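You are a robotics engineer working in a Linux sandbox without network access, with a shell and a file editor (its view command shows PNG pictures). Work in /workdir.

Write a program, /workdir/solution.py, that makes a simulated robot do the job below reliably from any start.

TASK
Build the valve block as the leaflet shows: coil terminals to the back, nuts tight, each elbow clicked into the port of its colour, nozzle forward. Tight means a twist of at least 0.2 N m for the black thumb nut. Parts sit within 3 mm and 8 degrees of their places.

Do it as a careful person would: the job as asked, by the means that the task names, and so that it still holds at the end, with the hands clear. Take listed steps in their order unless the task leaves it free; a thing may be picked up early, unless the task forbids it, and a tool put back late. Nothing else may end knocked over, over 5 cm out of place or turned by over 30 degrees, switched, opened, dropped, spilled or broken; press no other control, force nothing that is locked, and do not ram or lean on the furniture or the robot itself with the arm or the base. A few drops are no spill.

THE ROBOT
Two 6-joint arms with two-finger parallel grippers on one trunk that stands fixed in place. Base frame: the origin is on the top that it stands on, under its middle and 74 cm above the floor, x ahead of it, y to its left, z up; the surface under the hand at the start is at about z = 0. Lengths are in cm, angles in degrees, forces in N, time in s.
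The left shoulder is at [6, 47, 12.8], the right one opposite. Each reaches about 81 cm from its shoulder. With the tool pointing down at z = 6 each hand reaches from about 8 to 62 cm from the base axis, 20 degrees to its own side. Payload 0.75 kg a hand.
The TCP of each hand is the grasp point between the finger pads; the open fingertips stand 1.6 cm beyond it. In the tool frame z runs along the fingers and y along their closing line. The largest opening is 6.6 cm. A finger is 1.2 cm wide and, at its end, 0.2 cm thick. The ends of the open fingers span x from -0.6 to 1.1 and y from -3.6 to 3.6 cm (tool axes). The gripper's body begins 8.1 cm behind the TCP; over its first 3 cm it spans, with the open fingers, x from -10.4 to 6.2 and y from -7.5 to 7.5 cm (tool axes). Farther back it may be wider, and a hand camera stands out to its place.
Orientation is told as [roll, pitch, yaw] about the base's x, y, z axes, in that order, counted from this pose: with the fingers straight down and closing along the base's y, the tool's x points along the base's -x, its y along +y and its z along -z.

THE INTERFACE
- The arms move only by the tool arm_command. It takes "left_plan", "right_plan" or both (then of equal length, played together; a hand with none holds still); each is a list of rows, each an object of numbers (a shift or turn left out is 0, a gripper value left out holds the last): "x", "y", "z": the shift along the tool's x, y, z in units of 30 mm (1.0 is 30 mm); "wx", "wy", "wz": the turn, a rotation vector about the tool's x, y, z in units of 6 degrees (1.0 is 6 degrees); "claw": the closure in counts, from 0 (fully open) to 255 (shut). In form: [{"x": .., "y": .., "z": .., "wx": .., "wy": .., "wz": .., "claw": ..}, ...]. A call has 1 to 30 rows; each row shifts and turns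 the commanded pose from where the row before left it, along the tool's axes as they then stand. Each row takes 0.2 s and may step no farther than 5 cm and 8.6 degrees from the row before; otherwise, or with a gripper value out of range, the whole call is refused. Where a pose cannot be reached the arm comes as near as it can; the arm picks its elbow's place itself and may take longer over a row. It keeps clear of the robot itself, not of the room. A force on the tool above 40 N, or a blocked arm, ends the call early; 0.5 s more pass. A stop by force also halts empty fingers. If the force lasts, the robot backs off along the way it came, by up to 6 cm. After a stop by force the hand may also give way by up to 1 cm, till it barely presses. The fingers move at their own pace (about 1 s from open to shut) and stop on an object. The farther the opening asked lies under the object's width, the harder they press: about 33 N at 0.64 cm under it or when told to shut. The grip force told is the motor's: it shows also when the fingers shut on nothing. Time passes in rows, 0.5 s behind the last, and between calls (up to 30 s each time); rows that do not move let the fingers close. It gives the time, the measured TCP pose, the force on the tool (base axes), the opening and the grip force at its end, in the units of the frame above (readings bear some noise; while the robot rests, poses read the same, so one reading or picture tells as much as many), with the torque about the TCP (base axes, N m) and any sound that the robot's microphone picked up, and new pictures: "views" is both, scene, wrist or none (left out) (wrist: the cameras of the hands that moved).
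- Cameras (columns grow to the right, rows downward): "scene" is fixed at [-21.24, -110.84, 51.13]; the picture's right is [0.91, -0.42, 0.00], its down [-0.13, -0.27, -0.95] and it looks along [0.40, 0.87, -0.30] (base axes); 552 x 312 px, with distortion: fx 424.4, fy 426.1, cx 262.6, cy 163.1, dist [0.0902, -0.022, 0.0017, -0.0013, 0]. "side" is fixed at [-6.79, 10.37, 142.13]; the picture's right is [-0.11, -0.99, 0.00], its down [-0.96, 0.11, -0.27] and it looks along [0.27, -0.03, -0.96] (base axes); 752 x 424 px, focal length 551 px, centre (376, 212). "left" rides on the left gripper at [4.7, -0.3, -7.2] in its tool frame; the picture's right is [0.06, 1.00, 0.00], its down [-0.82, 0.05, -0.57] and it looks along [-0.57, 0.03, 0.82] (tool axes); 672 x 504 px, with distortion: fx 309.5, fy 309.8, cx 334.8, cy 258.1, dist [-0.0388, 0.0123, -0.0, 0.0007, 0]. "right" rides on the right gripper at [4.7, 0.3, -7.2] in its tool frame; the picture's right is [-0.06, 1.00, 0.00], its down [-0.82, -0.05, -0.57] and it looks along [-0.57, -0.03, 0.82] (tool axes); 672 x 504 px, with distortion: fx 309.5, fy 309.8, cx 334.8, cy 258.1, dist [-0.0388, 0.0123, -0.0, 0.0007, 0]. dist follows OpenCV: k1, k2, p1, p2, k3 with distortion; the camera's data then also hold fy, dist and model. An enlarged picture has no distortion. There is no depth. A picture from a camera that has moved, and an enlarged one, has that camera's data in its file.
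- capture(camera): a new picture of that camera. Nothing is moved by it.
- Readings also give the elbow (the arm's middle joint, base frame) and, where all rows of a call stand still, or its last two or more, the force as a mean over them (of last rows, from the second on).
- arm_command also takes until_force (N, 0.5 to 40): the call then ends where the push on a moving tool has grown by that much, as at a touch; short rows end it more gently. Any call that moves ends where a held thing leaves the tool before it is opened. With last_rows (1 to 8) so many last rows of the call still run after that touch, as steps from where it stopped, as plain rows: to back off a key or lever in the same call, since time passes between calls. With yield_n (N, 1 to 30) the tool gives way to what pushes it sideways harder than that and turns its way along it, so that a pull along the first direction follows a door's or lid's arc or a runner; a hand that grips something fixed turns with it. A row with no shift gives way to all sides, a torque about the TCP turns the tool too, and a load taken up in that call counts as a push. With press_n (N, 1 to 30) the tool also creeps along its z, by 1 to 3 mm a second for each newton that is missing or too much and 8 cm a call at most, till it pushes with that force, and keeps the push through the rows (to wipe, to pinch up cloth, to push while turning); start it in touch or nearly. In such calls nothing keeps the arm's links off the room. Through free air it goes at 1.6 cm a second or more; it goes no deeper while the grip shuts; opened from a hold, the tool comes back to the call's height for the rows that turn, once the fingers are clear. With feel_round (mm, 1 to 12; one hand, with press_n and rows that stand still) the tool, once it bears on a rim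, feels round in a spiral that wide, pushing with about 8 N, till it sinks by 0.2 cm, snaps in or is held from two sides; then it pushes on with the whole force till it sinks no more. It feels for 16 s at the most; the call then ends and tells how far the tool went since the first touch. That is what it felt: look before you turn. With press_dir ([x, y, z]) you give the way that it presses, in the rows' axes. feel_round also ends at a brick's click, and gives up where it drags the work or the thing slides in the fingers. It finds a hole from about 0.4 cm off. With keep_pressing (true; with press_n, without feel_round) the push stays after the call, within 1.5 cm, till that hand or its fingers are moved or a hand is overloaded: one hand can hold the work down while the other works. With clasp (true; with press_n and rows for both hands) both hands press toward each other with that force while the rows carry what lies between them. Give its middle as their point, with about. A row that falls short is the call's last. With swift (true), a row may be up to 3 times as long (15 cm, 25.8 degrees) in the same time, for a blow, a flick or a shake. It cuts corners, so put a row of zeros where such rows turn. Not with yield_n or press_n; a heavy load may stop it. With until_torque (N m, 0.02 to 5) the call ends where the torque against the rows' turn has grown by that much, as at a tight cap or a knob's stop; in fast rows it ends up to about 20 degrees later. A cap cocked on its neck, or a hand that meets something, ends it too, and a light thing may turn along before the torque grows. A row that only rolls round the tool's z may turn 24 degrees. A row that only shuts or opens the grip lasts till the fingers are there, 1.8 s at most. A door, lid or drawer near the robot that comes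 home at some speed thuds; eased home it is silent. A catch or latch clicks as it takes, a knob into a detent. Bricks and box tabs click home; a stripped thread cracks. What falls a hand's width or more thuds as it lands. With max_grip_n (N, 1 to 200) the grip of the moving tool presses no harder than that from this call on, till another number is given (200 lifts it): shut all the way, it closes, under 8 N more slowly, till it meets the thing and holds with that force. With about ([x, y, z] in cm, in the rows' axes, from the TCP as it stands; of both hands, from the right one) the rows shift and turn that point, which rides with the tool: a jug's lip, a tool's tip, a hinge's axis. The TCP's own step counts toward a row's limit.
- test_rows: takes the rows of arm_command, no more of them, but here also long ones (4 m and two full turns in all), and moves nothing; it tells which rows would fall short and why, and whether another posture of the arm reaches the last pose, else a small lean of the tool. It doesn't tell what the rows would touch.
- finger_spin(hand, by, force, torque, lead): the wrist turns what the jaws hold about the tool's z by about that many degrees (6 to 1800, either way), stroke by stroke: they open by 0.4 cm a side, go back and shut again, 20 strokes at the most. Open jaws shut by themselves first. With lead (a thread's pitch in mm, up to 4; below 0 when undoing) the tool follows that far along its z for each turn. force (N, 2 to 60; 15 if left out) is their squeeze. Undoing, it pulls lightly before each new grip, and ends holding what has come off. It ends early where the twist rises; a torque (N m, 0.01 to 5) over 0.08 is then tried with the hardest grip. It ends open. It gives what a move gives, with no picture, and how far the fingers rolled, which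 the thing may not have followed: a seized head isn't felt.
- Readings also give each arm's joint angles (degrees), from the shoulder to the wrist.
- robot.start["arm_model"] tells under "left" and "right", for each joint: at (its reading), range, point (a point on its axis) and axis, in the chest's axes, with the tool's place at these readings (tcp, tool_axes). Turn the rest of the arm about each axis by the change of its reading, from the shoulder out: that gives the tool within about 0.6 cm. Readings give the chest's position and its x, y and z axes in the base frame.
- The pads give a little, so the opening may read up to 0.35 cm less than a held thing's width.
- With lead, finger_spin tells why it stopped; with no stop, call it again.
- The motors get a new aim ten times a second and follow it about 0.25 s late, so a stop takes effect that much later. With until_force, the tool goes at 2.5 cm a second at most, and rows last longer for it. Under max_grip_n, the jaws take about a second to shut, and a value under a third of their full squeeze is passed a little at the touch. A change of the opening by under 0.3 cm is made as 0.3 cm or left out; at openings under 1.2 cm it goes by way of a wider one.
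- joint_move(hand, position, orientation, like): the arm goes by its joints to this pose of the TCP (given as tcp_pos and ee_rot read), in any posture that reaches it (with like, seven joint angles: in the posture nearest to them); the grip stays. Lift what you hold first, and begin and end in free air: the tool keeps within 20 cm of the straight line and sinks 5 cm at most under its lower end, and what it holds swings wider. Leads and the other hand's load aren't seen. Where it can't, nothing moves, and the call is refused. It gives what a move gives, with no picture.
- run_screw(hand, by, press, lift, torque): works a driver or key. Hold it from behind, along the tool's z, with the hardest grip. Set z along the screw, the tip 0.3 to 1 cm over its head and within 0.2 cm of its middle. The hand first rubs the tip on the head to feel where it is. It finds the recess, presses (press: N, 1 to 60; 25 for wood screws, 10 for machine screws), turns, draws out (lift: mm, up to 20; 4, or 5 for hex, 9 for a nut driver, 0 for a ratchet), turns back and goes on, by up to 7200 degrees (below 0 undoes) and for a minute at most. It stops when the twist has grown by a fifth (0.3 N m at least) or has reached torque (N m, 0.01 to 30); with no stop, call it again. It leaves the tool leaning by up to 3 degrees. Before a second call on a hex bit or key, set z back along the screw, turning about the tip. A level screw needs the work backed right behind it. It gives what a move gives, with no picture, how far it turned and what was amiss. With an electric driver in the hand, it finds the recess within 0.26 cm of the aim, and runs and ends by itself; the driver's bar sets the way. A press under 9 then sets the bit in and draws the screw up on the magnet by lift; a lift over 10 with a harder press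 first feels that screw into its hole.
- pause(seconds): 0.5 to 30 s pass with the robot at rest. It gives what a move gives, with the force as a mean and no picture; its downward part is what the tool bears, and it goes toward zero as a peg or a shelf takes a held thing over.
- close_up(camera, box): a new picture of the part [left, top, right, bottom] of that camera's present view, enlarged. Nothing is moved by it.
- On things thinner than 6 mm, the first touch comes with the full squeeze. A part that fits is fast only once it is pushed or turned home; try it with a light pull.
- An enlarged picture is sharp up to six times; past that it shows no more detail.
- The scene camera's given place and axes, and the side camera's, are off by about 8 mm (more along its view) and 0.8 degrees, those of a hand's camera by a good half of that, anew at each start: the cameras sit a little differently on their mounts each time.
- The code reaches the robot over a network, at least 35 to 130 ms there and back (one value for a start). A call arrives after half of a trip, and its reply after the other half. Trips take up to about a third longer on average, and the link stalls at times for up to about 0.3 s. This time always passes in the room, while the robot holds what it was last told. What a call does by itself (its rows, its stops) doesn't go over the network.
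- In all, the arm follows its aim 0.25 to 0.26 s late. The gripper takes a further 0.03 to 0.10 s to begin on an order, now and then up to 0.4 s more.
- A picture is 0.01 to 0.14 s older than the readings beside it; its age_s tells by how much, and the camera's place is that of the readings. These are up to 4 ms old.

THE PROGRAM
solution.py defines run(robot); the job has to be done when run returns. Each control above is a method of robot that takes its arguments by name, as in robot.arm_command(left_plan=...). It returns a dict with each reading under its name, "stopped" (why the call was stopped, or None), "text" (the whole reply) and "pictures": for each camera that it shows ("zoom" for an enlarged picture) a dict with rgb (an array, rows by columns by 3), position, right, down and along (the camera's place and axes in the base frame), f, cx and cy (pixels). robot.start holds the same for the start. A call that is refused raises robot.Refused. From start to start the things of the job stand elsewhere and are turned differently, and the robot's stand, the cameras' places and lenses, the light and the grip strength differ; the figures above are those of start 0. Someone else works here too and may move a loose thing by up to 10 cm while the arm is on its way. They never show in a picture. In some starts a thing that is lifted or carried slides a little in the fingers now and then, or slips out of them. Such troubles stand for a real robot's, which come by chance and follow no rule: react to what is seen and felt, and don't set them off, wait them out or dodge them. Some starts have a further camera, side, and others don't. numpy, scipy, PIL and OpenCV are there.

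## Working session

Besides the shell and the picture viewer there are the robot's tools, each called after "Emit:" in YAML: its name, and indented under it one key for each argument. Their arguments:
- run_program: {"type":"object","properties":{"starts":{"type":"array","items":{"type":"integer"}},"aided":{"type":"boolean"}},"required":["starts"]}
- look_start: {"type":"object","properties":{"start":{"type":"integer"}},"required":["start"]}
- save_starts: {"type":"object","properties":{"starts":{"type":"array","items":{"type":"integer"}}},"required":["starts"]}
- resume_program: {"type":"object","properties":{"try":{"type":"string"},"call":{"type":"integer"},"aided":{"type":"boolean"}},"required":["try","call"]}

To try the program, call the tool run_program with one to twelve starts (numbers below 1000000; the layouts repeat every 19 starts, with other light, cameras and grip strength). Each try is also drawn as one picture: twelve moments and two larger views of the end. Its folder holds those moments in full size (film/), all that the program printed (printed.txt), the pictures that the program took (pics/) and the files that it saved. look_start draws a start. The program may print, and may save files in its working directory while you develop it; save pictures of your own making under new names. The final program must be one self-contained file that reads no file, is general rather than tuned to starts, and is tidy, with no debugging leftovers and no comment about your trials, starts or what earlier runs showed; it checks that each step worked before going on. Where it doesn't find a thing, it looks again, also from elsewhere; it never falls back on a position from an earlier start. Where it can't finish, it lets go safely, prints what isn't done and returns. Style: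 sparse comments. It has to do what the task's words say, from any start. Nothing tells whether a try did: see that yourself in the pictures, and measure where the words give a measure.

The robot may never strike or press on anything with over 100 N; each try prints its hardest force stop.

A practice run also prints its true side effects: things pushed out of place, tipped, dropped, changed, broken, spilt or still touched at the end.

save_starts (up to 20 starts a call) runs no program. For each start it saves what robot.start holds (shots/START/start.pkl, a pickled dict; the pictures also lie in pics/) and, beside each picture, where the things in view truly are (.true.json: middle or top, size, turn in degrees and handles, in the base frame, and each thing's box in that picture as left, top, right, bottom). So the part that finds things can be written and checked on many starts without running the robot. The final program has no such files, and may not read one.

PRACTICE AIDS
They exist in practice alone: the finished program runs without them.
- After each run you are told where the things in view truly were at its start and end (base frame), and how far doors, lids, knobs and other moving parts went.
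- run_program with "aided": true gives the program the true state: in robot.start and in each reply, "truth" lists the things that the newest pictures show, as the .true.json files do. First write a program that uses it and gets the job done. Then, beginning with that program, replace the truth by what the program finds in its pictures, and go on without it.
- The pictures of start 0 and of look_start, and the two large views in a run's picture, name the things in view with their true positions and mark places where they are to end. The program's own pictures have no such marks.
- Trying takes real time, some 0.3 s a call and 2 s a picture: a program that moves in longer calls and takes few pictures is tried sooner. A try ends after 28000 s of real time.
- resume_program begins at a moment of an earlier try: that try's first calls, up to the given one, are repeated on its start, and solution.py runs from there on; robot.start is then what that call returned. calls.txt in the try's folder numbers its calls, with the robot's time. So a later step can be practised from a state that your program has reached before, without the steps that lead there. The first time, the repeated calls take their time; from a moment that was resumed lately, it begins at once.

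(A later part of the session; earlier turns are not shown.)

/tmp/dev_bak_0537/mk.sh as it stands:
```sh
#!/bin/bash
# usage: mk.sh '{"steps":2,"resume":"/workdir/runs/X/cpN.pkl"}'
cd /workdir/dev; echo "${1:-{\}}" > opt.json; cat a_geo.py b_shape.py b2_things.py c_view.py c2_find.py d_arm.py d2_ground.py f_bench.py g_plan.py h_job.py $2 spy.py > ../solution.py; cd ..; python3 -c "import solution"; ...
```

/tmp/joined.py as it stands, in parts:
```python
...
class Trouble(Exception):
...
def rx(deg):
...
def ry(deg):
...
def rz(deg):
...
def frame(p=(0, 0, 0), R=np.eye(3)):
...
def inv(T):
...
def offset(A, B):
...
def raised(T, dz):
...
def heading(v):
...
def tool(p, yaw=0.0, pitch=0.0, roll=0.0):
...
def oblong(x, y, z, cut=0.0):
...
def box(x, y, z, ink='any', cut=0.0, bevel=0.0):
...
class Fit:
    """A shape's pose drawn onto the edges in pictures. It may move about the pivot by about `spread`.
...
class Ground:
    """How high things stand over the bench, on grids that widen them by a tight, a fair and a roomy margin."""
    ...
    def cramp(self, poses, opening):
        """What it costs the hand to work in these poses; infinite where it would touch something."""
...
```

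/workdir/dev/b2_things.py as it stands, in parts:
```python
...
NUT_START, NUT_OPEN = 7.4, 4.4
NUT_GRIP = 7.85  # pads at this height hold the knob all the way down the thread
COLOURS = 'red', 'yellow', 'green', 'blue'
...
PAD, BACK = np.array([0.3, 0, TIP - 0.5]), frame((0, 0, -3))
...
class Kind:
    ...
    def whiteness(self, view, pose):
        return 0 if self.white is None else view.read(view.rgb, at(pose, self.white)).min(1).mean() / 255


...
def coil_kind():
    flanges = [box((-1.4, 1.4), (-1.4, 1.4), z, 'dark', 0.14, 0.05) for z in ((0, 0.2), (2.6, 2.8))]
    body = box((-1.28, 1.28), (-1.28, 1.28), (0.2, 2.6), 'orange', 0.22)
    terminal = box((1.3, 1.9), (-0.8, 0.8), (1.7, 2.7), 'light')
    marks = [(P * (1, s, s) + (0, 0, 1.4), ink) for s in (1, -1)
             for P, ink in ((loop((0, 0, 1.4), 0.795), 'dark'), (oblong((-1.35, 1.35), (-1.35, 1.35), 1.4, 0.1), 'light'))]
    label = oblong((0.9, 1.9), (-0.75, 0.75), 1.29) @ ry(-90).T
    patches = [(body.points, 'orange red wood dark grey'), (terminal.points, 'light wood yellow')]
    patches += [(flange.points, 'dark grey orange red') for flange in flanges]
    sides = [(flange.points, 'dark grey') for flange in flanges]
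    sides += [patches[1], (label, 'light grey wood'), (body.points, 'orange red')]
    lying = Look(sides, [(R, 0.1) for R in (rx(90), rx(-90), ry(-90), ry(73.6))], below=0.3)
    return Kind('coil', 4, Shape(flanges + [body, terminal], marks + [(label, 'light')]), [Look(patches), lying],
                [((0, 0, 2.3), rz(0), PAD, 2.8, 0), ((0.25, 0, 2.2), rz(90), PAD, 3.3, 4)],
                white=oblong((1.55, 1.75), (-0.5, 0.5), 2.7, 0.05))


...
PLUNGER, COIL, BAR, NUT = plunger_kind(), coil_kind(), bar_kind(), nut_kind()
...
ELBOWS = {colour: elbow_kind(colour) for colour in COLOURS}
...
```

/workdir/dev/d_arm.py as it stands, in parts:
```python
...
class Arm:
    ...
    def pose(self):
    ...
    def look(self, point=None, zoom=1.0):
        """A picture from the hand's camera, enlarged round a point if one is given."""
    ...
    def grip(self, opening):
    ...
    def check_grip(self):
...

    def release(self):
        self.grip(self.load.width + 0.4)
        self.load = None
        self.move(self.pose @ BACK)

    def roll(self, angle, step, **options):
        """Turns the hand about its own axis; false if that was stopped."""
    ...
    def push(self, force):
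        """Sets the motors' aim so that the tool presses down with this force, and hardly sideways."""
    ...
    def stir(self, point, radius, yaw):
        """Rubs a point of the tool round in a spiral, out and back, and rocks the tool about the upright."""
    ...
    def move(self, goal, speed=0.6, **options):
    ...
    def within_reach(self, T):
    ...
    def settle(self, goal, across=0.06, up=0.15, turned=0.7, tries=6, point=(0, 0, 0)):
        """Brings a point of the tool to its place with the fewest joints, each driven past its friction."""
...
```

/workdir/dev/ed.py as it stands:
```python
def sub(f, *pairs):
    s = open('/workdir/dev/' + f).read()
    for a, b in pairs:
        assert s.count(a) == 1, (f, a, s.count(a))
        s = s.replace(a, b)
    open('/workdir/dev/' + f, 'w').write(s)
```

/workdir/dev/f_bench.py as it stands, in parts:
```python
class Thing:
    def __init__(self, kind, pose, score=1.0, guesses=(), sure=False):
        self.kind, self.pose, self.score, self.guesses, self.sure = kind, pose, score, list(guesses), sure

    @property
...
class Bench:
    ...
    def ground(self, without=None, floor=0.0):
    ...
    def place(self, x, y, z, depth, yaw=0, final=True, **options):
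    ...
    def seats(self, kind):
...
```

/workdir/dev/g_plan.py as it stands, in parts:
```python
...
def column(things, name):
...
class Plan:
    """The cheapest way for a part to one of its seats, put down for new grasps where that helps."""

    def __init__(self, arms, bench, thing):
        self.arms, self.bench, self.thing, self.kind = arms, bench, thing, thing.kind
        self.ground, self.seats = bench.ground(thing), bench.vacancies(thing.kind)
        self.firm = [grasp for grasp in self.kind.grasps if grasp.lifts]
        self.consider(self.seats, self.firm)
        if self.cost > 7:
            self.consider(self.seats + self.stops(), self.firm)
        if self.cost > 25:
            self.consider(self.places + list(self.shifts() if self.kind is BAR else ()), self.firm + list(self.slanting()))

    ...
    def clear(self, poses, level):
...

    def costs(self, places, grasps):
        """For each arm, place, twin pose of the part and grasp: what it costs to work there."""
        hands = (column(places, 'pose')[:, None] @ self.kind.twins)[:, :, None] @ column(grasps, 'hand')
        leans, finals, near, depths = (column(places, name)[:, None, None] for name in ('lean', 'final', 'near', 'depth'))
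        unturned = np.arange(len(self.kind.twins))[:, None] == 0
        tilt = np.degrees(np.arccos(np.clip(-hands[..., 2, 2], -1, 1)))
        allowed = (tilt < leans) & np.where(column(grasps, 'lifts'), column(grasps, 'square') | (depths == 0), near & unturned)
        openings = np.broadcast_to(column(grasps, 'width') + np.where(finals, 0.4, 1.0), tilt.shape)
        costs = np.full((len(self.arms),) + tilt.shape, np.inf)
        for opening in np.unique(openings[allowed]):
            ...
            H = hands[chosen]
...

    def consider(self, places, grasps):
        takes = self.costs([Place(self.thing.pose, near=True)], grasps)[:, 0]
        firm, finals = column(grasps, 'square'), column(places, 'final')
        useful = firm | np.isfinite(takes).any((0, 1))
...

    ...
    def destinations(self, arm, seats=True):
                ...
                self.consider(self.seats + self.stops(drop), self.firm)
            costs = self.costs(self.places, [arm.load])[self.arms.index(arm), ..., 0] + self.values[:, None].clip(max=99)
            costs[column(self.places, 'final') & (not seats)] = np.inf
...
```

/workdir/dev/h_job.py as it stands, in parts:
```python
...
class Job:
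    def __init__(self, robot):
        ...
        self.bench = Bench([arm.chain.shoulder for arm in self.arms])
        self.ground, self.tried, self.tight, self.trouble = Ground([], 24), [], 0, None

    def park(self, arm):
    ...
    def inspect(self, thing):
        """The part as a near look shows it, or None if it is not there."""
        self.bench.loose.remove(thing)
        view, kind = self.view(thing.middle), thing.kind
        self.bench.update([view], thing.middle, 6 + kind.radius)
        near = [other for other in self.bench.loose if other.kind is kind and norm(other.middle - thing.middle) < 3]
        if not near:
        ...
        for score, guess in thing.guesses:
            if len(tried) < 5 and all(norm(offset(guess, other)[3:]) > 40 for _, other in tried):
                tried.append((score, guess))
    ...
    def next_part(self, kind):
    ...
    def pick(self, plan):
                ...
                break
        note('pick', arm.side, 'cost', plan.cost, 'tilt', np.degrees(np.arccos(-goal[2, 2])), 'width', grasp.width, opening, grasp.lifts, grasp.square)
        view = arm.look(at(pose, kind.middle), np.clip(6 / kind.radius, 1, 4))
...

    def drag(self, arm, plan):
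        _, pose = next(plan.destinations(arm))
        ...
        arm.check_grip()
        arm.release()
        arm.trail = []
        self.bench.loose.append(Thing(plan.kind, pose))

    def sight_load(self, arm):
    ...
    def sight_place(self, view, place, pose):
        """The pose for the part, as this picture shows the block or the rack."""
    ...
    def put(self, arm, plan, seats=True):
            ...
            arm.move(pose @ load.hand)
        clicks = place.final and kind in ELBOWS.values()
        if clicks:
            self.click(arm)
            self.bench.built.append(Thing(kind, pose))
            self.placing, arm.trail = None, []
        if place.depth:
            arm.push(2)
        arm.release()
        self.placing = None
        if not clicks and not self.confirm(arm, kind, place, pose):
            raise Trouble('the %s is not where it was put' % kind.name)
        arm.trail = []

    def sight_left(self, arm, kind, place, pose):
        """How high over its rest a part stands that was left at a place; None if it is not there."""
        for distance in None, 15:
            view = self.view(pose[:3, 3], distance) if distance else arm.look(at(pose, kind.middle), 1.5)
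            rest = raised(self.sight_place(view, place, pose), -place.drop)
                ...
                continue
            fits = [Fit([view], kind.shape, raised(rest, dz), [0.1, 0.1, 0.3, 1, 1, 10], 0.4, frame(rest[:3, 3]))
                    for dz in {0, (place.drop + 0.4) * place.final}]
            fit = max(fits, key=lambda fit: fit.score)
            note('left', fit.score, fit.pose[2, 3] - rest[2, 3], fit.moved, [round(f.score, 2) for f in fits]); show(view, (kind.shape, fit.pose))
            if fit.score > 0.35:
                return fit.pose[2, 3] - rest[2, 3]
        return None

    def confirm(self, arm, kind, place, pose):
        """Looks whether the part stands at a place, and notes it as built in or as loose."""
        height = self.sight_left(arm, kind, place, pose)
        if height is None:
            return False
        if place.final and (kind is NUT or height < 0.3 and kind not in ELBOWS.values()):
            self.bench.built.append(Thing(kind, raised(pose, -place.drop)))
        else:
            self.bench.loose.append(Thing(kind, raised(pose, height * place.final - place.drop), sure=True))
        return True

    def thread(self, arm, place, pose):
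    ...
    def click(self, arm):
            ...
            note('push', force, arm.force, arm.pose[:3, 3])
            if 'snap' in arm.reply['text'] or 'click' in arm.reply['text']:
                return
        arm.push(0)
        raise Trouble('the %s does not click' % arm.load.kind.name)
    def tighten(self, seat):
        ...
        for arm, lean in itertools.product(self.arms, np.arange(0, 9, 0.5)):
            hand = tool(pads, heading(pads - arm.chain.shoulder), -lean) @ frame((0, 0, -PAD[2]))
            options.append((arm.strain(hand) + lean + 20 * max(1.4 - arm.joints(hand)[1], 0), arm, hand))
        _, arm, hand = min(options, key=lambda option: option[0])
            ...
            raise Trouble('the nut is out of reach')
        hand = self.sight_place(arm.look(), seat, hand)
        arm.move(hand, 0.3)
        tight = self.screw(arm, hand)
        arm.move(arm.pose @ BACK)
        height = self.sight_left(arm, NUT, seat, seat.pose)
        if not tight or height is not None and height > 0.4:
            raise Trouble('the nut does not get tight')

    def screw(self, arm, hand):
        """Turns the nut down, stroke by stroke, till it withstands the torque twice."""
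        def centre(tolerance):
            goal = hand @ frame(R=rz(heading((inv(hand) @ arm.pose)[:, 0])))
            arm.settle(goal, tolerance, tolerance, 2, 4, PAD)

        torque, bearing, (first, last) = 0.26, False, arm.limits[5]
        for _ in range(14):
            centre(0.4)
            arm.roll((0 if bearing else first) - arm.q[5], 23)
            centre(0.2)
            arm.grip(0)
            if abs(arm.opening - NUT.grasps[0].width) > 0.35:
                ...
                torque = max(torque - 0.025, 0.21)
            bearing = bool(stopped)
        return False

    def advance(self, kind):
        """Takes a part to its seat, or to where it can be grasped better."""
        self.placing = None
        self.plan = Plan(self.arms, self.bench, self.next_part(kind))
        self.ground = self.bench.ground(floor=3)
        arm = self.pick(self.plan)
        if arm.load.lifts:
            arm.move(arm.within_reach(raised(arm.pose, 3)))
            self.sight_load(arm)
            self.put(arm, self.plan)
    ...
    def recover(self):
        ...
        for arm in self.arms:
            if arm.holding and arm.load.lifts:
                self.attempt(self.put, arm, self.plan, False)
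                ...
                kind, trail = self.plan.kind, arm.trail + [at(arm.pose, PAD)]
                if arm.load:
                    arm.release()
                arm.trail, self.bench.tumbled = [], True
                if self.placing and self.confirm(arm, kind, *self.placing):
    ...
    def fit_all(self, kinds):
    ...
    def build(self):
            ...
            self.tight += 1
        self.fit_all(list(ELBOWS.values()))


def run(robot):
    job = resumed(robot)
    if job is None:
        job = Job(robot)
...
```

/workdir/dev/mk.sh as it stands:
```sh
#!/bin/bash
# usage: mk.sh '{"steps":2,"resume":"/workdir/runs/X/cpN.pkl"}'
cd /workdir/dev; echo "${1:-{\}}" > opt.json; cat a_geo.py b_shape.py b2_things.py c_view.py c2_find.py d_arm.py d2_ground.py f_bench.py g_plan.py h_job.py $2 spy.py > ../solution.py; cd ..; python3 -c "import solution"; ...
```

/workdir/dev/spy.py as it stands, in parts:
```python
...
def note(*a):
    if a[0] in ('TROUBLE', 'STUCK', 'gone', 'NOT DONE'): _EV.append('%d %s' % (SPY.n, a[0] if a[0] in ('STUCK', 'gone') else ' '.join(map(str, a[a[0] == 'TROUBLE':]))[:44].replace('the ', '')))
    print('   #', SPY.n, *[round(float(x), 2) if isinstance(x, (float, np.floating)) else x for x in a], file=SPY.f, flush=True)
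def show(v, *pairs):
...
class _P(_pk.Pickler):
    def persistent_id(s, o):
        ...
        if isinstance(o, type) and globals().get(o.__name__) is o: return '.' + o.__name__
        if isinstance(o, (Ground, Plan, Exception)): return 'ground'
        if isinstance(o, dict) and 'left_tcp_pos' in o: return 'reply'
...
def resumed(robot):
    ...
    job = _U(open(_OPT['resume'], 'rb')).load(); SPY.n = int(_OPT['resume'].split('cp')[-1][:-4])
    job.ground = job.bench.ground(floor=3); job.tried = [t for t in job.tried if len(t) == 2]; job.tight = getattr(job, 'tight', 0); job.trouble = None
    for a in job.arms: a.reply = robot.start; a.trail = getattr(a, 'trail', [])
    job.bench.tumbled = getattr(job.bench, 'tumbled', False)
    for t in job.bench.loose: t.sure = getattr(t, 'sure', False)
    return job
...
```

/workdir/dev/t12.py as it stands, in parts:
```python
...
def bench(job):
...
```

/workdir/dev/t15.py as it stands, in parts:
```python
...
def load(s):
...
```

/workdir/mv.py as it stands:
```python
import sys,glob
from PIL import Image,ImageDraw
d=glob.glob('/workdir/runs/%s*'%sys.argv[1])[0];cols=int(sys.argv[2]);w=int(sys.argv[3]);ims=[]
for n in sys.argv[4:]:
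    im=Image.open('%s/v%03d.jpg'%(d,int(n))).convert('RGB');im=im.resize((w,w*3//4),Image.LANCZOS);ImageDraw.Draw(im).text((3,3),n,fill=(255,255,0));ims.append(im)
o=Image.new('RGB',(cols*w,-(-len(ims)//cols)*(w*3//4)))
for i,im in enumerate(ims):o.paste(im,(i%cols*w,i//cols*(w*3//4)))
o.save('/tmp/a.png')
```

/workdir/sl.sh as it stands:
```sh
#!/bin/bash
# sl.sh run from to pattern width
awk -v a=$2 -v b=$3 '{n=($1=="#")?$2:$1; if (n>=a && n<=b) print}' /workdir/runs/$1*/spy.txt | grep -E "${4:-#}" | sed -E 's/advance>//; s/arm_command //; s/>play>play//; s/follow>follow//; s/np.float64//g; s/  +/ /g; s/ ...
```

```bash
cd /workdir/dev; cat > /tmp/e.py <<'EOF'
from ed import sub
sub('b2_things.py',("oblong((0.9, 1.9), (-0.75, 0.75), 1.29)","oblong((0.94, 1.84), (-0.75, 0.75), 1.29)"),
("[(R, 0.1) for R in (rx(90), rx(-90), ry(-90), ry(73.6))]","[(R, 0.03) for R in (rx(90), rx(-90), ry(-90), ry(73.6))]"),
("NUT_GRIP = 7.85","NUT_GRIP = 7.95"))
sub('d_arm.py',
("""    def release(self):
        self.grip(self.load.width + 0.4)
""","""    def release(self, ground):
        \"\"\"Opens as wide as the neighbours allow, and backs off.\"\"\"
        poses = np.array([self.pose, self.pose @ BACK])
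        self.grip(min(self.load.width + np.array([0.4, 0.7, 1, 1.4]), key=lambda w: ground.cramp(poses, w).max() - w))
"""))
sub('f_bench.py',
("""    def __init__(self, kind, pose, score=1.0, guesses=(), sure=False):
        self.kind, self.pose, self.score, self.guesses, self.sure = kind, pose, score, list(guesses), sure
""","""    \"\"\"A part on the bench. If a hand put it there, `left` tells the place and the pose that it was let go in.\"\"\"

    def __init__(self, kind, pose, score=1.0, guesses=(), left=None):
        self.kind, self.pose, self.score, self.guesses = kind, pose, score, list(guesses)
        self.left, self.sure = left, left is not None
"""))
sub('g_plan.py',
("""    def __init__(self, arms, bench, thing):
        self.arms, self.bench, self.thing, self.kind = arms, bench, thing, thing.kind
""","""    def __init__(self, arms, bench, thing, used, direct):
        self.arms, self.bench, self.thing, self.kind, self.used = arms, bench, thing, thing.kind, used
"""),
("if self.cost > 7:","if self.cost > 7 and not direct:"),("if self.cost > 25:","if self.cost > 25 and not direct:"),
("def costs(self, places, grasps):","def costs(self, places, grasps, leeway=0):"),
("(tilt < leans)","(tilt < leans + leeway)"),
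("""        firm, finals = column(grasps, 'square')""","""        takes += 3 * np.array([[[self.used.count((arm, grasp)) for grasp in grasps]] for arm in self.arms])
        firm, finals = column(grasps, 'square')"""),
("self.costs(self.places, [arm.load])[","self.costs(self.places, [arm.load], 8)["))
sub('h_job.py',
("self.ground, self.tried, self.tight, self.trouble = Ground([], 24), [], 0, None","self.ground, self.tried, self.tight, self.trouble = Ground([], 24), [], 0, None\n        self.used, self.clicked = [], set()"),
("""        self.bench.loose.remove(thing)
        view, kind = self.view""","""        self.bench.loose.remove(thing)
        if thing.left and thing.left[0].depth and self.confirm(None, thing.kind, *thing.left):
            return None
        view, kind = self.view"""),
("if len(tried) < 5 and","if len(tried) < 5 + 4 * self.bench.tumbled and"),
("""        note('pick', arm.side""","""        self.used.append((arm, grasp))
        note('pick', arm.side"""),
("""    def drag(self, arm, plan):""","""    def lift(self, arm, plan):
        \"\"\"Raises the part. Where it binds in a hole, it is rubbed loose.\"\"\"
        goal = arm.within_reach(raised(arm.pose, 3))
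        for _ in range(3):
            if arm.move(goal, until_force=20):
                return
            arm.check_grip()
            note('BINDS', arm.force)
            arm.push(-4)
            arm.stir(PAD, 0.2, 3)
        arm.push(0)
        arm.release(plan.ground)
        raise Trouble('the %s is stuck' % plan.kind.name)

    def drag(self, arm, plan):"""),
("""        arm.release()
        arm.trail = []
        self.bench.loose.append(Thing(plan.kind, pose))
""","""        arm.release(plan.ground)
        arm.trail = []
        self.bench.loose.append(Thing(plan.kind, pose))
"""),
("""        clicks = place.final and kind in ELBOWS.values()
        if clicks:
            self.click(arm)
            self.bench.built.append(Thing(kind, pose))
            self.placing, arm.trail = None, []
        if place.depth:
            arm.push(2)
        arm.release()
        self.placing = None
        if not clicks and not self.confirm(arm, kind, place, pose):
            raise Trouble('the %s is not where it was put' % kind.name)
        arm.trail = []
""","""        if place.final and kind in ELBOWS.values():
            self.click(arm)
        self.leave(arm, plan, place, pose)

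    def swivel(self, arm, plan):
        \"\"\"Turns the nozzle of an elbow that is clicked in forward again.\"\"\"
        seat = plan.seats[0]
        self.placing = seat, seat.pose
        goal = frame((arm.pose @ arm.load.hold)[:3, 3], seat.pose[:3, :3]) @ arm.load.hand
        arm.move(goal, 0.3)
        arm.settle(goal, 0.3, 0.3, 1.5, 2, PAD)
        self.leave(arm, plan, seat, seat.pose)

    def leave(self, arm, plan, place, pose):
        if place.depth:
            arm.push(2)
        arm.release(plan.ground)
        note('released', arm.opening, arm.force)
        if 'pop' in arm.reply['text']:
            self.clicked.discard(plan.kind)
        self.placing = None
        if not self.confirm(arm, plan.kind, place, pose):
            raise Trouble('the %s is not where it was put' % plan.kind.name)
        arm.trail = []
"""),
("""        \"\"\"How high over its rest a part stands that was left at a place; None if it is not there.\"\"\"
        for distance in None, 15:
""","""        \"\"\"By how much a part that was left at a place stands too high and is turned; None if it is not there.\"\"\"
        for distance in (None, 15) if arm else (15, 19):
"""),
("""                    return 0
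""","""                    return 0, 0
"""),
("""            fits = [Fit([view], kind.shape, raised(rest, dz), [0.1, 0.1, 0.3, 1, 1, 10], 0.4, frame(rest[:3, 3]))
                    for dz in {0, (place.drop + 0.4) * place.final}]
            fit = max(fits, key=lambda fit: fit.score)
            note('left', fit.score, fit.pose[2, 3] - rest[2, 3], fit.moved, [round(f.score, 2) for f in fits]); show(view, (kind.shape, fit.pose))
            if fit.score > 0.35:
                return fit.pose[2, 3] - rest[2, 3]
""","""            starts = [(dz, 0) for dz in {0, (place.drop + 0.4) * place.final}]
            starts += [(0, yaw) for yaw in range(20, 360, 20) if place.depth and kind in ELBOWS.values()]
            fits = [(Fit([view], kind.shape, rest @ frame((0, 0, dz), rz(yaw)), [0.1, 0.1, 0.3, 1, 1, 10], 0.4,
                         frame(rest[:3, 3])), yaw) for dz, yaw in starts]
            fit, _ = max(fits, key=lambda pair: pair[0].score - 0.1 * (pair[1] > 0))
            note('left', kind.name, fit.score, offset(rest, fit.pose)[[2, 5]], fit.moved, np.array([f.score for f, _ in fits])); show(view, (kind.shape, fit.pose))
            if fit.score > 0.35:
                return offset(rest, fit.pose)[[2, 5]] * (place.final, place.depth > 0)
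"""),
("""        height = self.sight_left(arm, kind, place, pose)
        if height is None:
            return False
        if place.final and (kind is NUT or height < 0.3 and kind not in ELBOWS.values()):
            self.bench.built.append(Thing(kind, raised(pose, -place.drop)))
        else:
            self.bench.loose.append(Thing(kind, raised(pose, height * place.final - place.drop), sure=True))
        return True
""","""        seen = self.sight_left(arm, kind, place, pose)
        if seen is None:
            return False
        (height, yaw), rest = seen, raised(pose, -place.drop)
        fast = kind in self.clicked and abs(yaw) < 5 if kind in ELBOWS.values() else kind is NUT or height < 0.3
        if place.final and fast:
            self.bench.built.append(Thing(kind, rest))
            self.used.clear()
        else:
            self.bench.loose.append(Thing(kind, rest @ frame((0, 0, height), rz(yaw)), left=(place, pose)))
        return True
"""),
("""or 'click' in arm.reply['text']:
                return
""","""or 'click' in arm.reply['text']:
                return self.clicked.add(arm.load.kind)
"""),
("""            hand = tool(pads, heading(pads - arm.chain.shoulder), -lean) @ frame((0, 0, -PAD[2]))
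""","""            hand = tool(pads, heading(pads - arm.chain.shoulder), -lean) @ frame((0, 0, -PAD[2] - lean / 40))
"""),
("""        hand = self.sight_place(arm.look(), seat, hand)
        arm.move(hand, 0.3)
        tight = self.screw(arm, hand)
        arm.move(arm.pose @ BACK)
        height = self.sight_left(arm, NUT, seat, seat.pose)
        if not tight or height is not None and height > 0.4:
""","""        tight = self.screw(arm, self.sight_place(arm.look(), seat, hand))
        arm.move(arm.pose @ BACK)
        seen = self.sight_left(arm, NUT, seat, seat.pose)
        if not tight or seen is not None and seen[0] > 0.5:
"""),
("""        def centre(tolerance):
            goal = hand @ frame(R=rz(heading((inv(hand) @ arm.pose)[:, 0])))
            arm.settle(goal, tolerance, tolerance, 2, 4, PAD)

        torque, bearing, (first, last) = 0.26, False, arm.limits[5]
        for _ in range(14):
            centre(0.4)
            arm.roll((0 if bearing else first) - arm.q[5], 23)
            centre(0.2)
""","""        def centred():
            return hand @ frame(R=rz(heading((inv(hand) @ arm.pose)[:, 0])))

        torque, bearing, (first, last) = 0.26, False, arm.limits[5]
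        arm.roll(first - arm.q[5], 23)
        arm.move(centred(), 0.3)
        for _ in range(14):
            arm.settle(centred(), 0.2, 0.2, 2, 4, PAD)
"""),
("""            bearing = bool(stopped)
""","""            bearing = bool(stopped)
            arm.settle(raised(centred(), 0.2), 0.4, 0.35, 2, 4, PAD)
            if not arm.roll((0 if bearing else first) - arm.q[5], 23, until_torque=0.25):  # a finger met the bar
                note('BAR', arm.torque, (arm.pose - hand)[:3, 3])
                hand = raised(hand, 0.2)
"""),
("""        self.plan = Plan(self.arms, self.bench, self.next_part(kind))
""","""        self.plan = Plan(self.arms, self.bench, self.next_part(kind), self.used, kind in self.clicked)
"""),
("""        if arm.load.lifts:
            arm.move(arm.within_reach(raised(arm.pose, 3)))
""","""        if kind in self.clicked:
            self.swivel(arm, self.plan)
        elif arm.load.lifts:
            self.lift(arm, self.plan)
"""),
("if arm.holding and arm.load.lifts:","if arm.holding and arm.load.lifts and arm.load.kind not in self.clicked:"),
("""                arm.release()
            if arm.trail:""","""                arm.release(self.plan.ground)
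            if arm.trail:"""),
("""                if arm.load:
                    arm.release()
""","""                if arm.load:
                    arm.release(self.plan.ground)
"""),
("""        self.fit_all(list(ELBOWS.values()))
""","""        self.fit_all(list(ELBOWS.values()))
        for thing in [thing for thing in self.bench.built if thing.kind in self.clicked]:
            self.bench.built.remove(thing)
            self.confirm(None, thing.kind, self.bench.seats(thing.kind)[0], thing.pose)
        self.fit_all(list(ELBOWS.values()))
"""))
sub('spy.py',("job.trouble = None","job.trouble = None; job.used = []; job.clicked = getattr(job, 'clicked', set())"),
("t.sure = getattr(t, 'sure', False)","t.sure = getattr(t, 'sure', False); t.left = getattr(t, 'left', None)"),
("if isinstance(o, (Ground, Plan, Exception))","if isinstance(o, (Ground, Plan, Exception, Grasp))"),
("('TROUBLE', 'STUCK', 'gone', 'NOT DONE')","('TROUBLE', 'STUCK', 'gone', 'NOT DONE', 'BAR', 'BINDS')"),
("a[0] in ('STUCK', 'gone')","a[0] in ('STUCK', 'gone', 'BAR', 'BINDS')"))
EOF
PYTHONPATH=. python3 /tmp/e.py && ./mk.sh '{"resume":"/workdir/runs/038_start3/cp658.pkl"}'; ls ../runs/038_start3/cp*
```

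```text
../runs/038_start3/cp110.pkl
../runs/038_start3/cp138.pkl
../runs/038_start3/cp166.pkl
../runs/038_start3/cp195.pkl
../runs/038_start3/cp226.pkl
../runs/038_start3/cp256.pkl
../runs/038_start3/cp290.pkl
../runs/038_start3/cp325.pkl
../runs/038_start3/cp356.pkl
../runs/038_start3/cp388.pkl
../runs/038_start3/cp419.pkl
../runs/038_start3/cp470.pkl
../runs/038_start3/cp550.pkl
../runs/038_start3/cp573.pkl
../runs/038_start3/cp596.pkl
../runs/038_start3/cp624.pkl
../runs/038_start3/cp658.pkl
../runs/038_start3/cp681.pkl
../runs/038_start3/cp714.pkl
../runs/038_start3/cp739.pkl
../runs/038_start3/cp770.pkl
../runs/038_start3/cp799.pkl
../runs/038_start3/cp82.pkl
../runs/038_start3/cp833.pkl
```

Emit:
resume_program:
  try: "038_start3"
  call: 658

```text
start 3: the program ran to its end; ended at 1378 s after 190 calls; force stops 0; side effects: none; picture: runs/040_start3/film.png
truly, at the start (base frame, cm): valve plunger middle [42.4, 28.8, 1.4], turned -81.0 degrees; valve coil middle [49.4, 19.6, 1.4], turned -127.0 degrees; valve plunger middle [53.3, 41.0, 1.4], turned -23.0 degrees; valve coil middle [38.6, 34.8, 1.4], turned -4.0 degrees; valve plunger middle [31.3, 29.0, 1.4], turned 172.0 degrees; valve coil middle [38.1, 27.2, 1.4], turned 130.0 degrees; valve plunger middle [17.5, 18.5, 1.4], turned -102.0 degrees; valve coil middle [27.9, 36.9, 1.4], turned -19.0 degrees; clamp bar middle [27.4, 13.6, 0.5], turned -108.0 degrees; red hose elbow middle [43.6, -34.1, 0.8], turned 86.0 degrees; yellow hose elbow middle [30.8, -19.8, 0.8], turned 28.0 degrees; green hose elbow middle [53.1, -20.9, 0.8], turned -142.0 degrees; blue hose elbow middle [39.2, -11.6, 0.8], turned -59.0 degrees; black thumb nut middle [23.6, -2.1, 0.8], turned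 -142.0 degrees; black thumb nut middle [38.6, -19.1, 0.8], turned -71.0 degrees; air manifold middle [41.4, 10.0, 4.6], turned -90.0 degrees
truly, at the end (base frame, cm): valve plunger middle [41.9, 4.0, 4.4], turned -101.0 degrees; valve coil middle [42.2, 8.0, 4.4], turned -92.0 degrees; valve plunger middle [41.9, 8.0, 4.4], turned -58.0 degrees; valve coil middle [42.2, 16.0, 4.4], turned -90.0 degrees; valve plunger middle [41.9, 16.0, 4.4], turned -159.0 degrees; valve coil middle [42.2, 4.0, 4.4], turned -92.0 degrees; valve plunger middle [41.9, 12.0, 4.4], turned -74.0 degrees; valve coil middle [42.2, 12.0, 4.4], turned -91.0 degrees; clamp bar middle [41.9, 10.0, 6.2], turned -90.0 degrees; red hose elbow middle [37.8, 16.0, 3.3], turned -90.0 degrees; yellow hose elbow middle [37.8, 12.0, 3.3], turned -90.0 degrees; green hose elbow middle [37.8, 8.0, 3.3], turned -90.0 degrees; blue hose elbow middle [37.8, 4.0, 3.3], turned -90.0 degrees; black thumb nut middle [41.9, 19.6, 7.4], turned 92.0 degrees; black thumb nut middle [41.9, 0.4, 7.5], turned -49.0 degrees; air manifold middle [41.4, 10.0, 4.6], turned -90.0 degrees
848 calls; 0 events:
```

```bash
cd /workdir; ./sl.sh 040_start3 0 2000 'left [a-z]|released|lift' 260 | grep -E '#|lift'; python3 mv.py 040_start3 4 420 $(grep -E '# [0-9]+ left' runs/040_start3/spy.txt | awk '{print $2}' | tail -8)
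```

```text
 # 662 pick left cost 8.54 tilt 40.0 width 1.6 3.4 True True
669 1063.1 build>fit_all>attempt>lift>move> {'left_plan': 4, 'until_force': 20} [47.15, -10.53, 5.72] [4.2, -39.1, -36.8] [-2.8, 4.0, -2.2] 1.48 
 # 688 released 2.99 [ 2.7 -4.3 -1.4]
 # 689 left yellow elbow 0.47 [0.03 0.82] [ 0.01 -0. 0.03 -0.16 0.35 0.82 0. ] [0.47 0.43 0.42 0.22 0.12 0.27 0.25 0.22 0.26 0.21 0.35 0.2 0.21 0.2 0.22 0.21 0.19 0.25 0.44]
703 1122.9 build>fit_all>attempt>lift>move> {'right_plan': 4, 'until_force': 20} [52.88, -19.09, 4.11] [0.0, 0.2, 92.6] [2.8, 1.5, -2.0] 3.1 
 # 710 released 4.58 [ 1.1 -0.6 -3.2]
 # 711 left green elbow 0.73 [-0.1 0.46] [-0.09 -0.04 -0.07 0.23 0.52 0.3 -0.01] [0.73]
719 1150.2 build>fit_all>attempt>lift>move> {'right_plan': 4, 'until_force': 20} [39.06, -25.0, 4.24] [1.4, 38.1, 32.3] [1.6, 0.5, -3.1] 3.1 
 # 742 released 4.58 [ 6.1 2.3 -3.5]
 # 743 left green elbow 0.49 [0. 1.55] [-0.01 0.01 0. -0.12 -0.22 1.55 0. ] [0.49 0.48 0.24 0.21 0.39 0.41 0.2 0.19 0.18 0.26 0.18 0.2 0.31 0.38 0.3 0.22 0.3 0.5 ]
754 1221.7 build>fit_all>attempt>lift>move> {'right_plan': 5, 'until_force': 20} [46.66, -10.25, 6.48] [-1.1, -40.8, 3.3] [0.8, -0.7, -3.8] 1.48 
 # 774 released 2.99 [ 3.4 10.3 -1.7]
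 # 775 left green elbow 0.57 [0.02 0.14] [-0.01 -0.01 0.02 -0.38 0.3 0.14 -0. ] [0.57 0.56 0.41 0.38 0.24 0.36 0.36 0.26 0.31 0.37 0.33 0.32 0.35 0.28 0.4 0.4 0.2 0.41 0.44]
789 1281.4 build>fit_all>attempt>lift>move> {'right_plan': 5, 'until_force': 20} [37.63, -10.91, 4.39] [-1.4, -49.8, -2.8] [0.1, -0.6, -3.1] 3.07 
 # 805 released 4.58 [-0.6 0.6 -2.7]
 # 806 left blue elbow 0.93 [ 0.07 -0.26] [-0.01 0.01 0.07 0.05 0.29 -0.25 -0. ] [0.93 0.93 0.19 0.24 0.58 0.58 0.19 0.14 0.56 0.56 0.56 0.18 0.23 0.58 0.57 0.21 0.19 0.93]
813 1318.3 build>fit_all>attempt>lift>move> {'right_plan': 5, 'until_force': 20} [47.17, -15.04, 6.64] [-1.3, -20.9, 32.8] [0.0, -0.3, -3.3] 1.48 
 # 834 released 2.99 [ 3.5 4.8 -1.7]
 # 835 left blue elbow 0.69 [ 0.08 -0.15] [-0.02 -0. -0.32 -0.03 -0.34 -0.15 0.01] [0.44 0.69 0.31 0.14 0.19 0.24 0.24 0.16 0.14 0.3 0.31 0.26 0.14 0.18 0.27 0.26 0.21 0.14 0.25]
 # 840 left yellow elbow 0.75 [ 0.25 -0.12] [ 0. 0.01 -0.15 0.11 -0.26 -0.12 0.01] [0.75 0.75 0.4 0.33 0.38 0.44 0.39 0.37 0.36 0.45 0.45 0.36 0.35 0.43 0.47 0.43 0.32 0.31 0.73]
 # 843 left green elbow 0.66 [0.25 1.43] [-0.02 0.11 -0.15 0.52 0.52 1.43 -0.01] [0.65 0.66 0.64 0.31 0.33 0.38 0.37 0.27 0.29 0.37 0.38 0.42 0.27 0.38 0.41 0.41 0.3 0.27 0.56]
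 # 846 left blue elbow 0.65 [0.26 1.53] [ 0.04 0.11 -0.14 0.29 -0.59 1.53 -0.01] [0.65 0.65 0.65 0.25 0.26 0.36 0.37 0.25 0.25 0.37 0.37 0.35 0.25 0.37 0.39 0.41 0.38 0.24 0.65]
```

View /tmp/a.png

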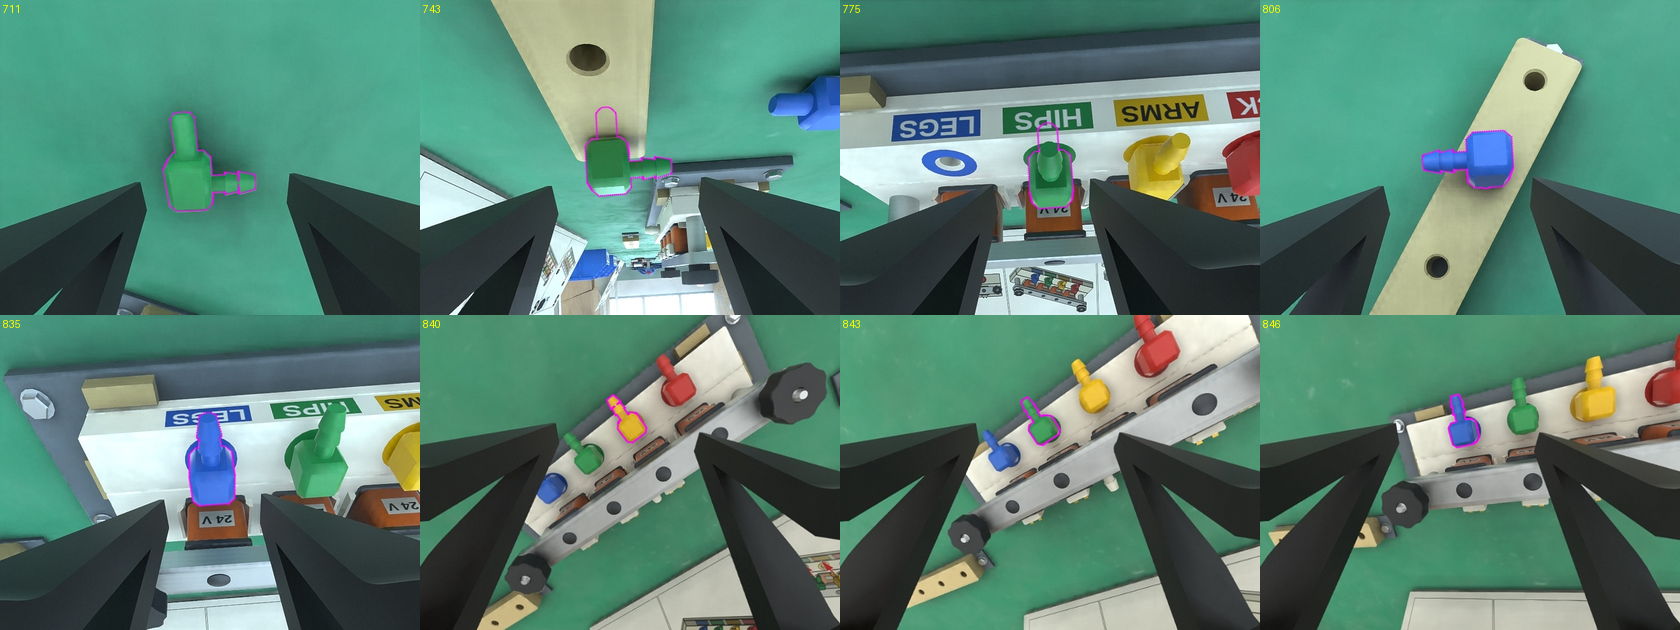

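```bash
cd /workdir/dev; cat > /tmp/e.py <<'EOF'
from ed import sub
sub('h_job.py',
("""            starts += [(0, yaw) for yaw in range(20, 360, 20) if place.depth and kind in ELBOWS.values()]
""","""            if place.depth and kind in ELBOWS.values():
                starts += [(0, yaw) for yaw in range(20, 360, 20)]
                view.screens.append((rest, box((-0.6, 0.6), (-0.6, 0.6), (-2, -0.05))))
"""))
EOF
PYTHONPATH=. python3 /tmp/e.py; cat > x5.py <<'EOF'

_leave = Job.leave
def leave(self, arm, plan, place, pose, done=[]):
    if plan.kind in self.clicked and not done:
        done.append(1)
        arm.move(pose @ frame(R=rz(35)) @ arm.load.hand, 0.3)
    _leave(self, arm, plan, place, pose)
Job.leave = leave
EOF
ls ../runs/040_start3/cp*; ./mk.sh '{"resume":"/workdir/runs/040_start3/cp806.pkl"}' x5.py; head -3 ../runs/040_start3/calls.txt
```

```text
../runs/040_start3/cp658.pkl
../runs/040_start3/cp689.pkl
../runs/040_start3/cp711.pkl
../runs/040_start3/cp743.pkl
../runs/040_start3/cp775.pkl
../runs/040_start3/cp806.pkl
1 1.2 s arm_command
2 3.0 s arm_command
3 3.1 s test_rows
```

Emit:
resume_program:
  try: "040_start3"
  call: 806

```text
start 3: the program ran to its end; ended at 1693 s after 249 calls; force stops 0; side effects: none; picture: runs/041_start3/film.png
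truly, at the start (base frame, cm): valve plunger middle [42.4, 28.8, 1.4], turned -81.0 degrees; valve coil middle [49.4, 19.6, 1.4], turned -127.0 degrees; valve plunger middle [53.3, 41.0, 1.4], turned -23.0 degrees; valve coil middle [38.6, 34.8, 1.4], turned -4.0 degrees; valve plunger middle [31.3, 29.0, 1.4], turned 172.0 degrees; valve coil middle [38.1, 27.2, 1.4], turned 130.0 degrees; valve plunger middle [17.5, 18.5, 1.4], turned -102.0 degrees; valve coil middle [27.9, 36.9, 1.4], turned -19.0 degrees; clamp bar middle [27.4, 13.6, 0.5], turned -108.0 degrees; red hose elbow middle [43.6, -34.1, 0.8], turned 86.0 degrees; yellow hose elbow middle [30.8, -19.8, 0.8], turned 28.0 degrees; green hose elbow middle [53.1, -20.9, 0.8], turned -142.0 degrees; blue hose elbow middle [39.2, -11.6, 0.8], turned -59.0 degrees; black thumb nut middle [23.6, -2.1, 0.8], turned -142.0 degrees; black thumb nut middle [38.6, -19.1, 0.8], turned -71.0 degrees; air manifold middle [41.4, 10.0, 4.6], turned -90.0 degrees
truly, at the end (base frame, cm): valve coil middle [42.2, 8.0, 4.4], turned -92.0 degrees; valve coil middle [42.2, 16.0, 4.4], turned -90.0 degrees; valve coil middle [42.2, 4.0, 4.4], turned -92.0 degrees; valve coil middle [42.2, 12.0, 4.4], turned -91.0 degrees; clamp bar middle [41.9, 10.0, 6.2], turned -90.0 degrees; red hose elbow middle [37.8, 16.0, 3.3], turned -90.0 degrees; yellow hose elbow middle [37.8, 12.0, 3.3], turned -90.0 degrees; green hose elbow middle [38.0, 7.7, 4.3], turned -117.0 degrees; blue hose elbow middle [47.2, -16.8, 2.7], turned -141.0 degrees; black thumb nut middle [41.9, 19.6, 7.4], turned 92.0 degrees; black thumb nut middle [41.9, 0.4, 7.5], turned -49.0 degrees; air manifold middle [41.4, 10.0, 4.6], turned -90.0 degrees
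1055 calls; 19 events: 809 blue elbow is not where it was; 822 blue elbow is not where it was; 829 blue elbow is not where it was; 834 gone; 837 no view of point [74. 62.  1.]; 1052 NOT DONE gave up on blue elbow: no view
```

```bash
cd /workdir; sed -n '655,662p;803,808p' runs/040_start3/calls.txt | tr '\n' ';'; echo; ./sl.sh 040_start3 803 809 . 150; ./sl.sh 041_start3 800 840 . 150 | head -40; python3 mv.py 041_start3 3 500 809 822 829
```

```text
655 1030.8 s arm_command;656 1032.1 s arm_command;657 1033.7 s arm_command;658 1033.8 s close_up;659 1041.6 s test_rows;660 1048.0 s arm_command;661 1048.2 s test_rows;662 1054.5 s arm_command;803 1300.2 s arm_command;804 1301.2 s arm_command;805 1302.6 s arm_command;806 1302.6 s close_up;807 1304.8 s test_rows;808 1311.4 s arm_command;
803 1300.2 build>fit_all>attempt>put>leave>push {'right_plan': 3} [47.24, -16.42, 2.99] [3.8, 40.0, -56.5] [-2.3, -1.7, 1.6] 3.1 
804 1301.2 build>fit_all>attempt>put>leave>release>grip {'right_plan': 1} [47.17, -16.44, 3.01] [3.6, 40.1, -56.6] [-3.5, -2.6, 3.0] 4.58 
805 1302.6 build>fit_all>attempt>put>leave>release>move> {'right_plan': 4} [47.96, -18.35, 5.06] [2.7, 40.5, -57.3] [-0.6, 0.6, -2.7] 4.58 
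 # 805 released 4.58 [-0.6 0.6 -2.7]
806 None build>fit_all>attempt>put>leave>confirm>sight_left>look>look close_up {'camera': 'right'} 
 # 806 target 0.84 300 [ 0.09 -0.25 0.06 0.44 -0.16 -0.13 -0. ]
 # 806 left blue elbow 0.93 [ 0.07 -0.26] [-0.01 0.01 0.07 0.05 0.29 -0.25 -0. ] [0.93 0.93 0.19 0.24 0.58 0.58 0.19 0.14 0.56 0.56 0.56 0.18 0.23 0.5
 # 806 === checkpoint blue elbow
807 None build>fit_all>attempt>pick>travel>route test_rows {'right_plan': 10} every row is in reach
808 1311.4 build>fit_all>attempt>pick>travel> {'right_plan': 30} [46.62, -15.33, 7.42] [-1.4, -21.8, 31.9] [0.0, 2.2, 2.2] 3.39 
 # 808 pick right cost 2.58 tilt 20.0 width 1.6 3.4 True True
809 None build>fit_all>attempt>pick>look>look close_up {'camera': 'right'} 
 # 809 hover 0.95 [ 0.07 -0.15 0.03 -0.09 0. 0.16 -0.02]
 # 806 === checkpoint blue elbow
807 None build>fit_all>attempt>pick>travel>route test_rows {'right_plan': 10} every row is in reach
808 1309.6 build>fit_all>attempt>pick>travel> {'right_plan': 30} [46.65, -15.36, 7.32] [-1.5, -21.9, 31.9] [0.3, 0.8, 2.9] 3.39 
 # 808 pick right cost 2.58 tilt 20.0 width 1.6 3.4 True True
809 None build>fit_all>attempt>pick>look>look close_up {'camera': 'right'} 
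 # 809 hover 0.1 [-0.18 -1. -0.25 0.03 0.04 12.5 0.03]
 # 809 TROUBLE the blue elbow is not where it was
 # 809 === checkpoint blue elbow
810 None build>fit_all>attempt>next_part>inspect>confirm>sight_left>view>travel>route test_rows {'right_plan': 9} every row is in reach
811 1313.8 build>fit_all>attempt>next_part>inspect>confirm>sight_left>view>travel> {'right_plan': 16} [48.06, -15.31, 9.5] [0.9, 13.8, -18.5] [-8.0, -
812 None build>fit_all>attempt>next_part>inspect>confirm>sight_left>view>look>look capture {'camera': 'right'} 
 # 812 target 0.9 310 [ 0.07 -0.2 0.02 -0.12 -0.01 -0.07 -0. ]
 # 812 left blue elbow 0.07 [ 0.07 -1.76] [-0.08 -0.07 0.08 0.12 -0.13 -1.76 -0.01] [0.07 0.08 0.07 0.15 0.12 0.05 0.05 0.05 0.07 0.07 0.05 0.05 0.05 
813 None build>fit_all>attempt>next_part>inspect>confirm>sight_left>view>travel>route test_rows {'right_plan': 9} every row is in reach
814 1317.3 build>fit_all>attempt>next_part>inspect>confirm>sight_left>view>travel> {'right_plan': 7} [47.83, -15.01, 13.31] [1.2, 14.1, -38.6] [8.6, 4
815 None build>fit_all>attempt>next_part>inspect>confirm>sight_left>view>look>look capture {'camera': 'right'} 
 # 815 target 0.92 412 [ 0.04 -0.18 0. 0.03 -0.01 -0.03 0. ]
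 # 815 left blue elbow 0.07 [ 0.04 -4.64] [-0.02 -0.03 0.04 0.07 -0.04 -4.64 -0. ] [0.07 0.16 0.1 0.16 0.16 0.16 0.06 0.07 0.07 0.07 0.06 0.05 0.06 0.
816 None build>fit_all>attempt>next_part>inspect>view>travel>route test_rows {'right_plan': 9} every row is in reach
817 1320.9 build>fit_all>attempt>next_part>inspect>view>travel> {'right_plan': 7} [47.25, -15.45, 12.34] [1.0, 13.2, -18.2] [-2.6, -2.1, 0.2] 6.58 
818 None build>fit_all>attempt>next_part>inspect>view>look>look capture {'camera': 'right'} 
819 None build>fit_all>attempt>next_part>inspect>look>look close_up {'camera': 'right'} 
 # 819 inspect blue elbow [ 47.67 -17.07 0.8 ] 0.86/0.38/0.0 0.85/0.27/0.0 0.70/0.40/0.0 0.66/0.26/0.0 0.65/0.19/0.0 [-0.04 -0.07 0.12 0.03 -0.07 -7.0
820 None build>fit_all>attempt>pick>travel>route test_rows {'right_plan': 10} every row is in reach
821 1333.1 build>fit_all>attempt>pick>travel> {'right_plan': 22} [46.91, -20.87, 3.96] [3.8, 39.5, -93.9] [0.3, 0.7, 2.3] 4.99 
 # 821 pick right cost 14.89 tilt 40.03 width 3.2 5.0 True True
822 None build>fit_all>attempt>pick>look>look close_up {'camera': 'right'} 
 # 822 hover 0.19 [ 0.29 0.71 0.01 -0.01 0.03 -10.47 0. ]
 # 822 TROUBLE the blue elbow is not where it was
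 # 822 === checkpoint blue elbow
823 None build>fit_all>attempt>next_part>inspect>view>travel>route test_rows {'right_plan': 9} every row is in reach
824 1338.4 build>fit_all>attempt>next_part>inspect>view>travel> {'right_plan': 22} [47.68, -17.23, 10.26] [0.3, 13.9, -18.4] [-7.8, -5.3, 0.1] 6.58 
825 None build>fit_all>attempt>next_part>inspect>view>look>look capture {'camera': 'right'} 
826 None build>fit_all>attempt>next_part>inspect>look>look close_up {'camera': 'right'} 
 # 826 inspect blue elbow [ 47.67 -16.87 0.8 ] 0.83/0.23/0.0 0.83/0.33/0.0 0.69/0.49/0.0 0.65/0.35/0.0 0.64/0.22/0.0 [-0.07 -0.14 0.09 -0.01 -0.14 -7.
827 None build>fit_all>attempt>pick>travel>route test_rows {'right_plan': 10} every row is in reach
828 1352.2 build>fit_all>attempt>pick>travel> {'right_plan': 30} [46.94, -20.29, 3.91] [-3.5, -39.2, 85.7] [-1.9, 0.0, 0.4] 4.99 
 # 828 pick right cost 15.46 tilt 40.0 width 3.2 5.0 True True
829 None build>fit_all>attempt>pick>look>look close_up {'camera': 'right'} 
 # 829 hover 0.06 [-0.38 0.15 0.03 0.01 -0.07 8.37 -0. ]
```

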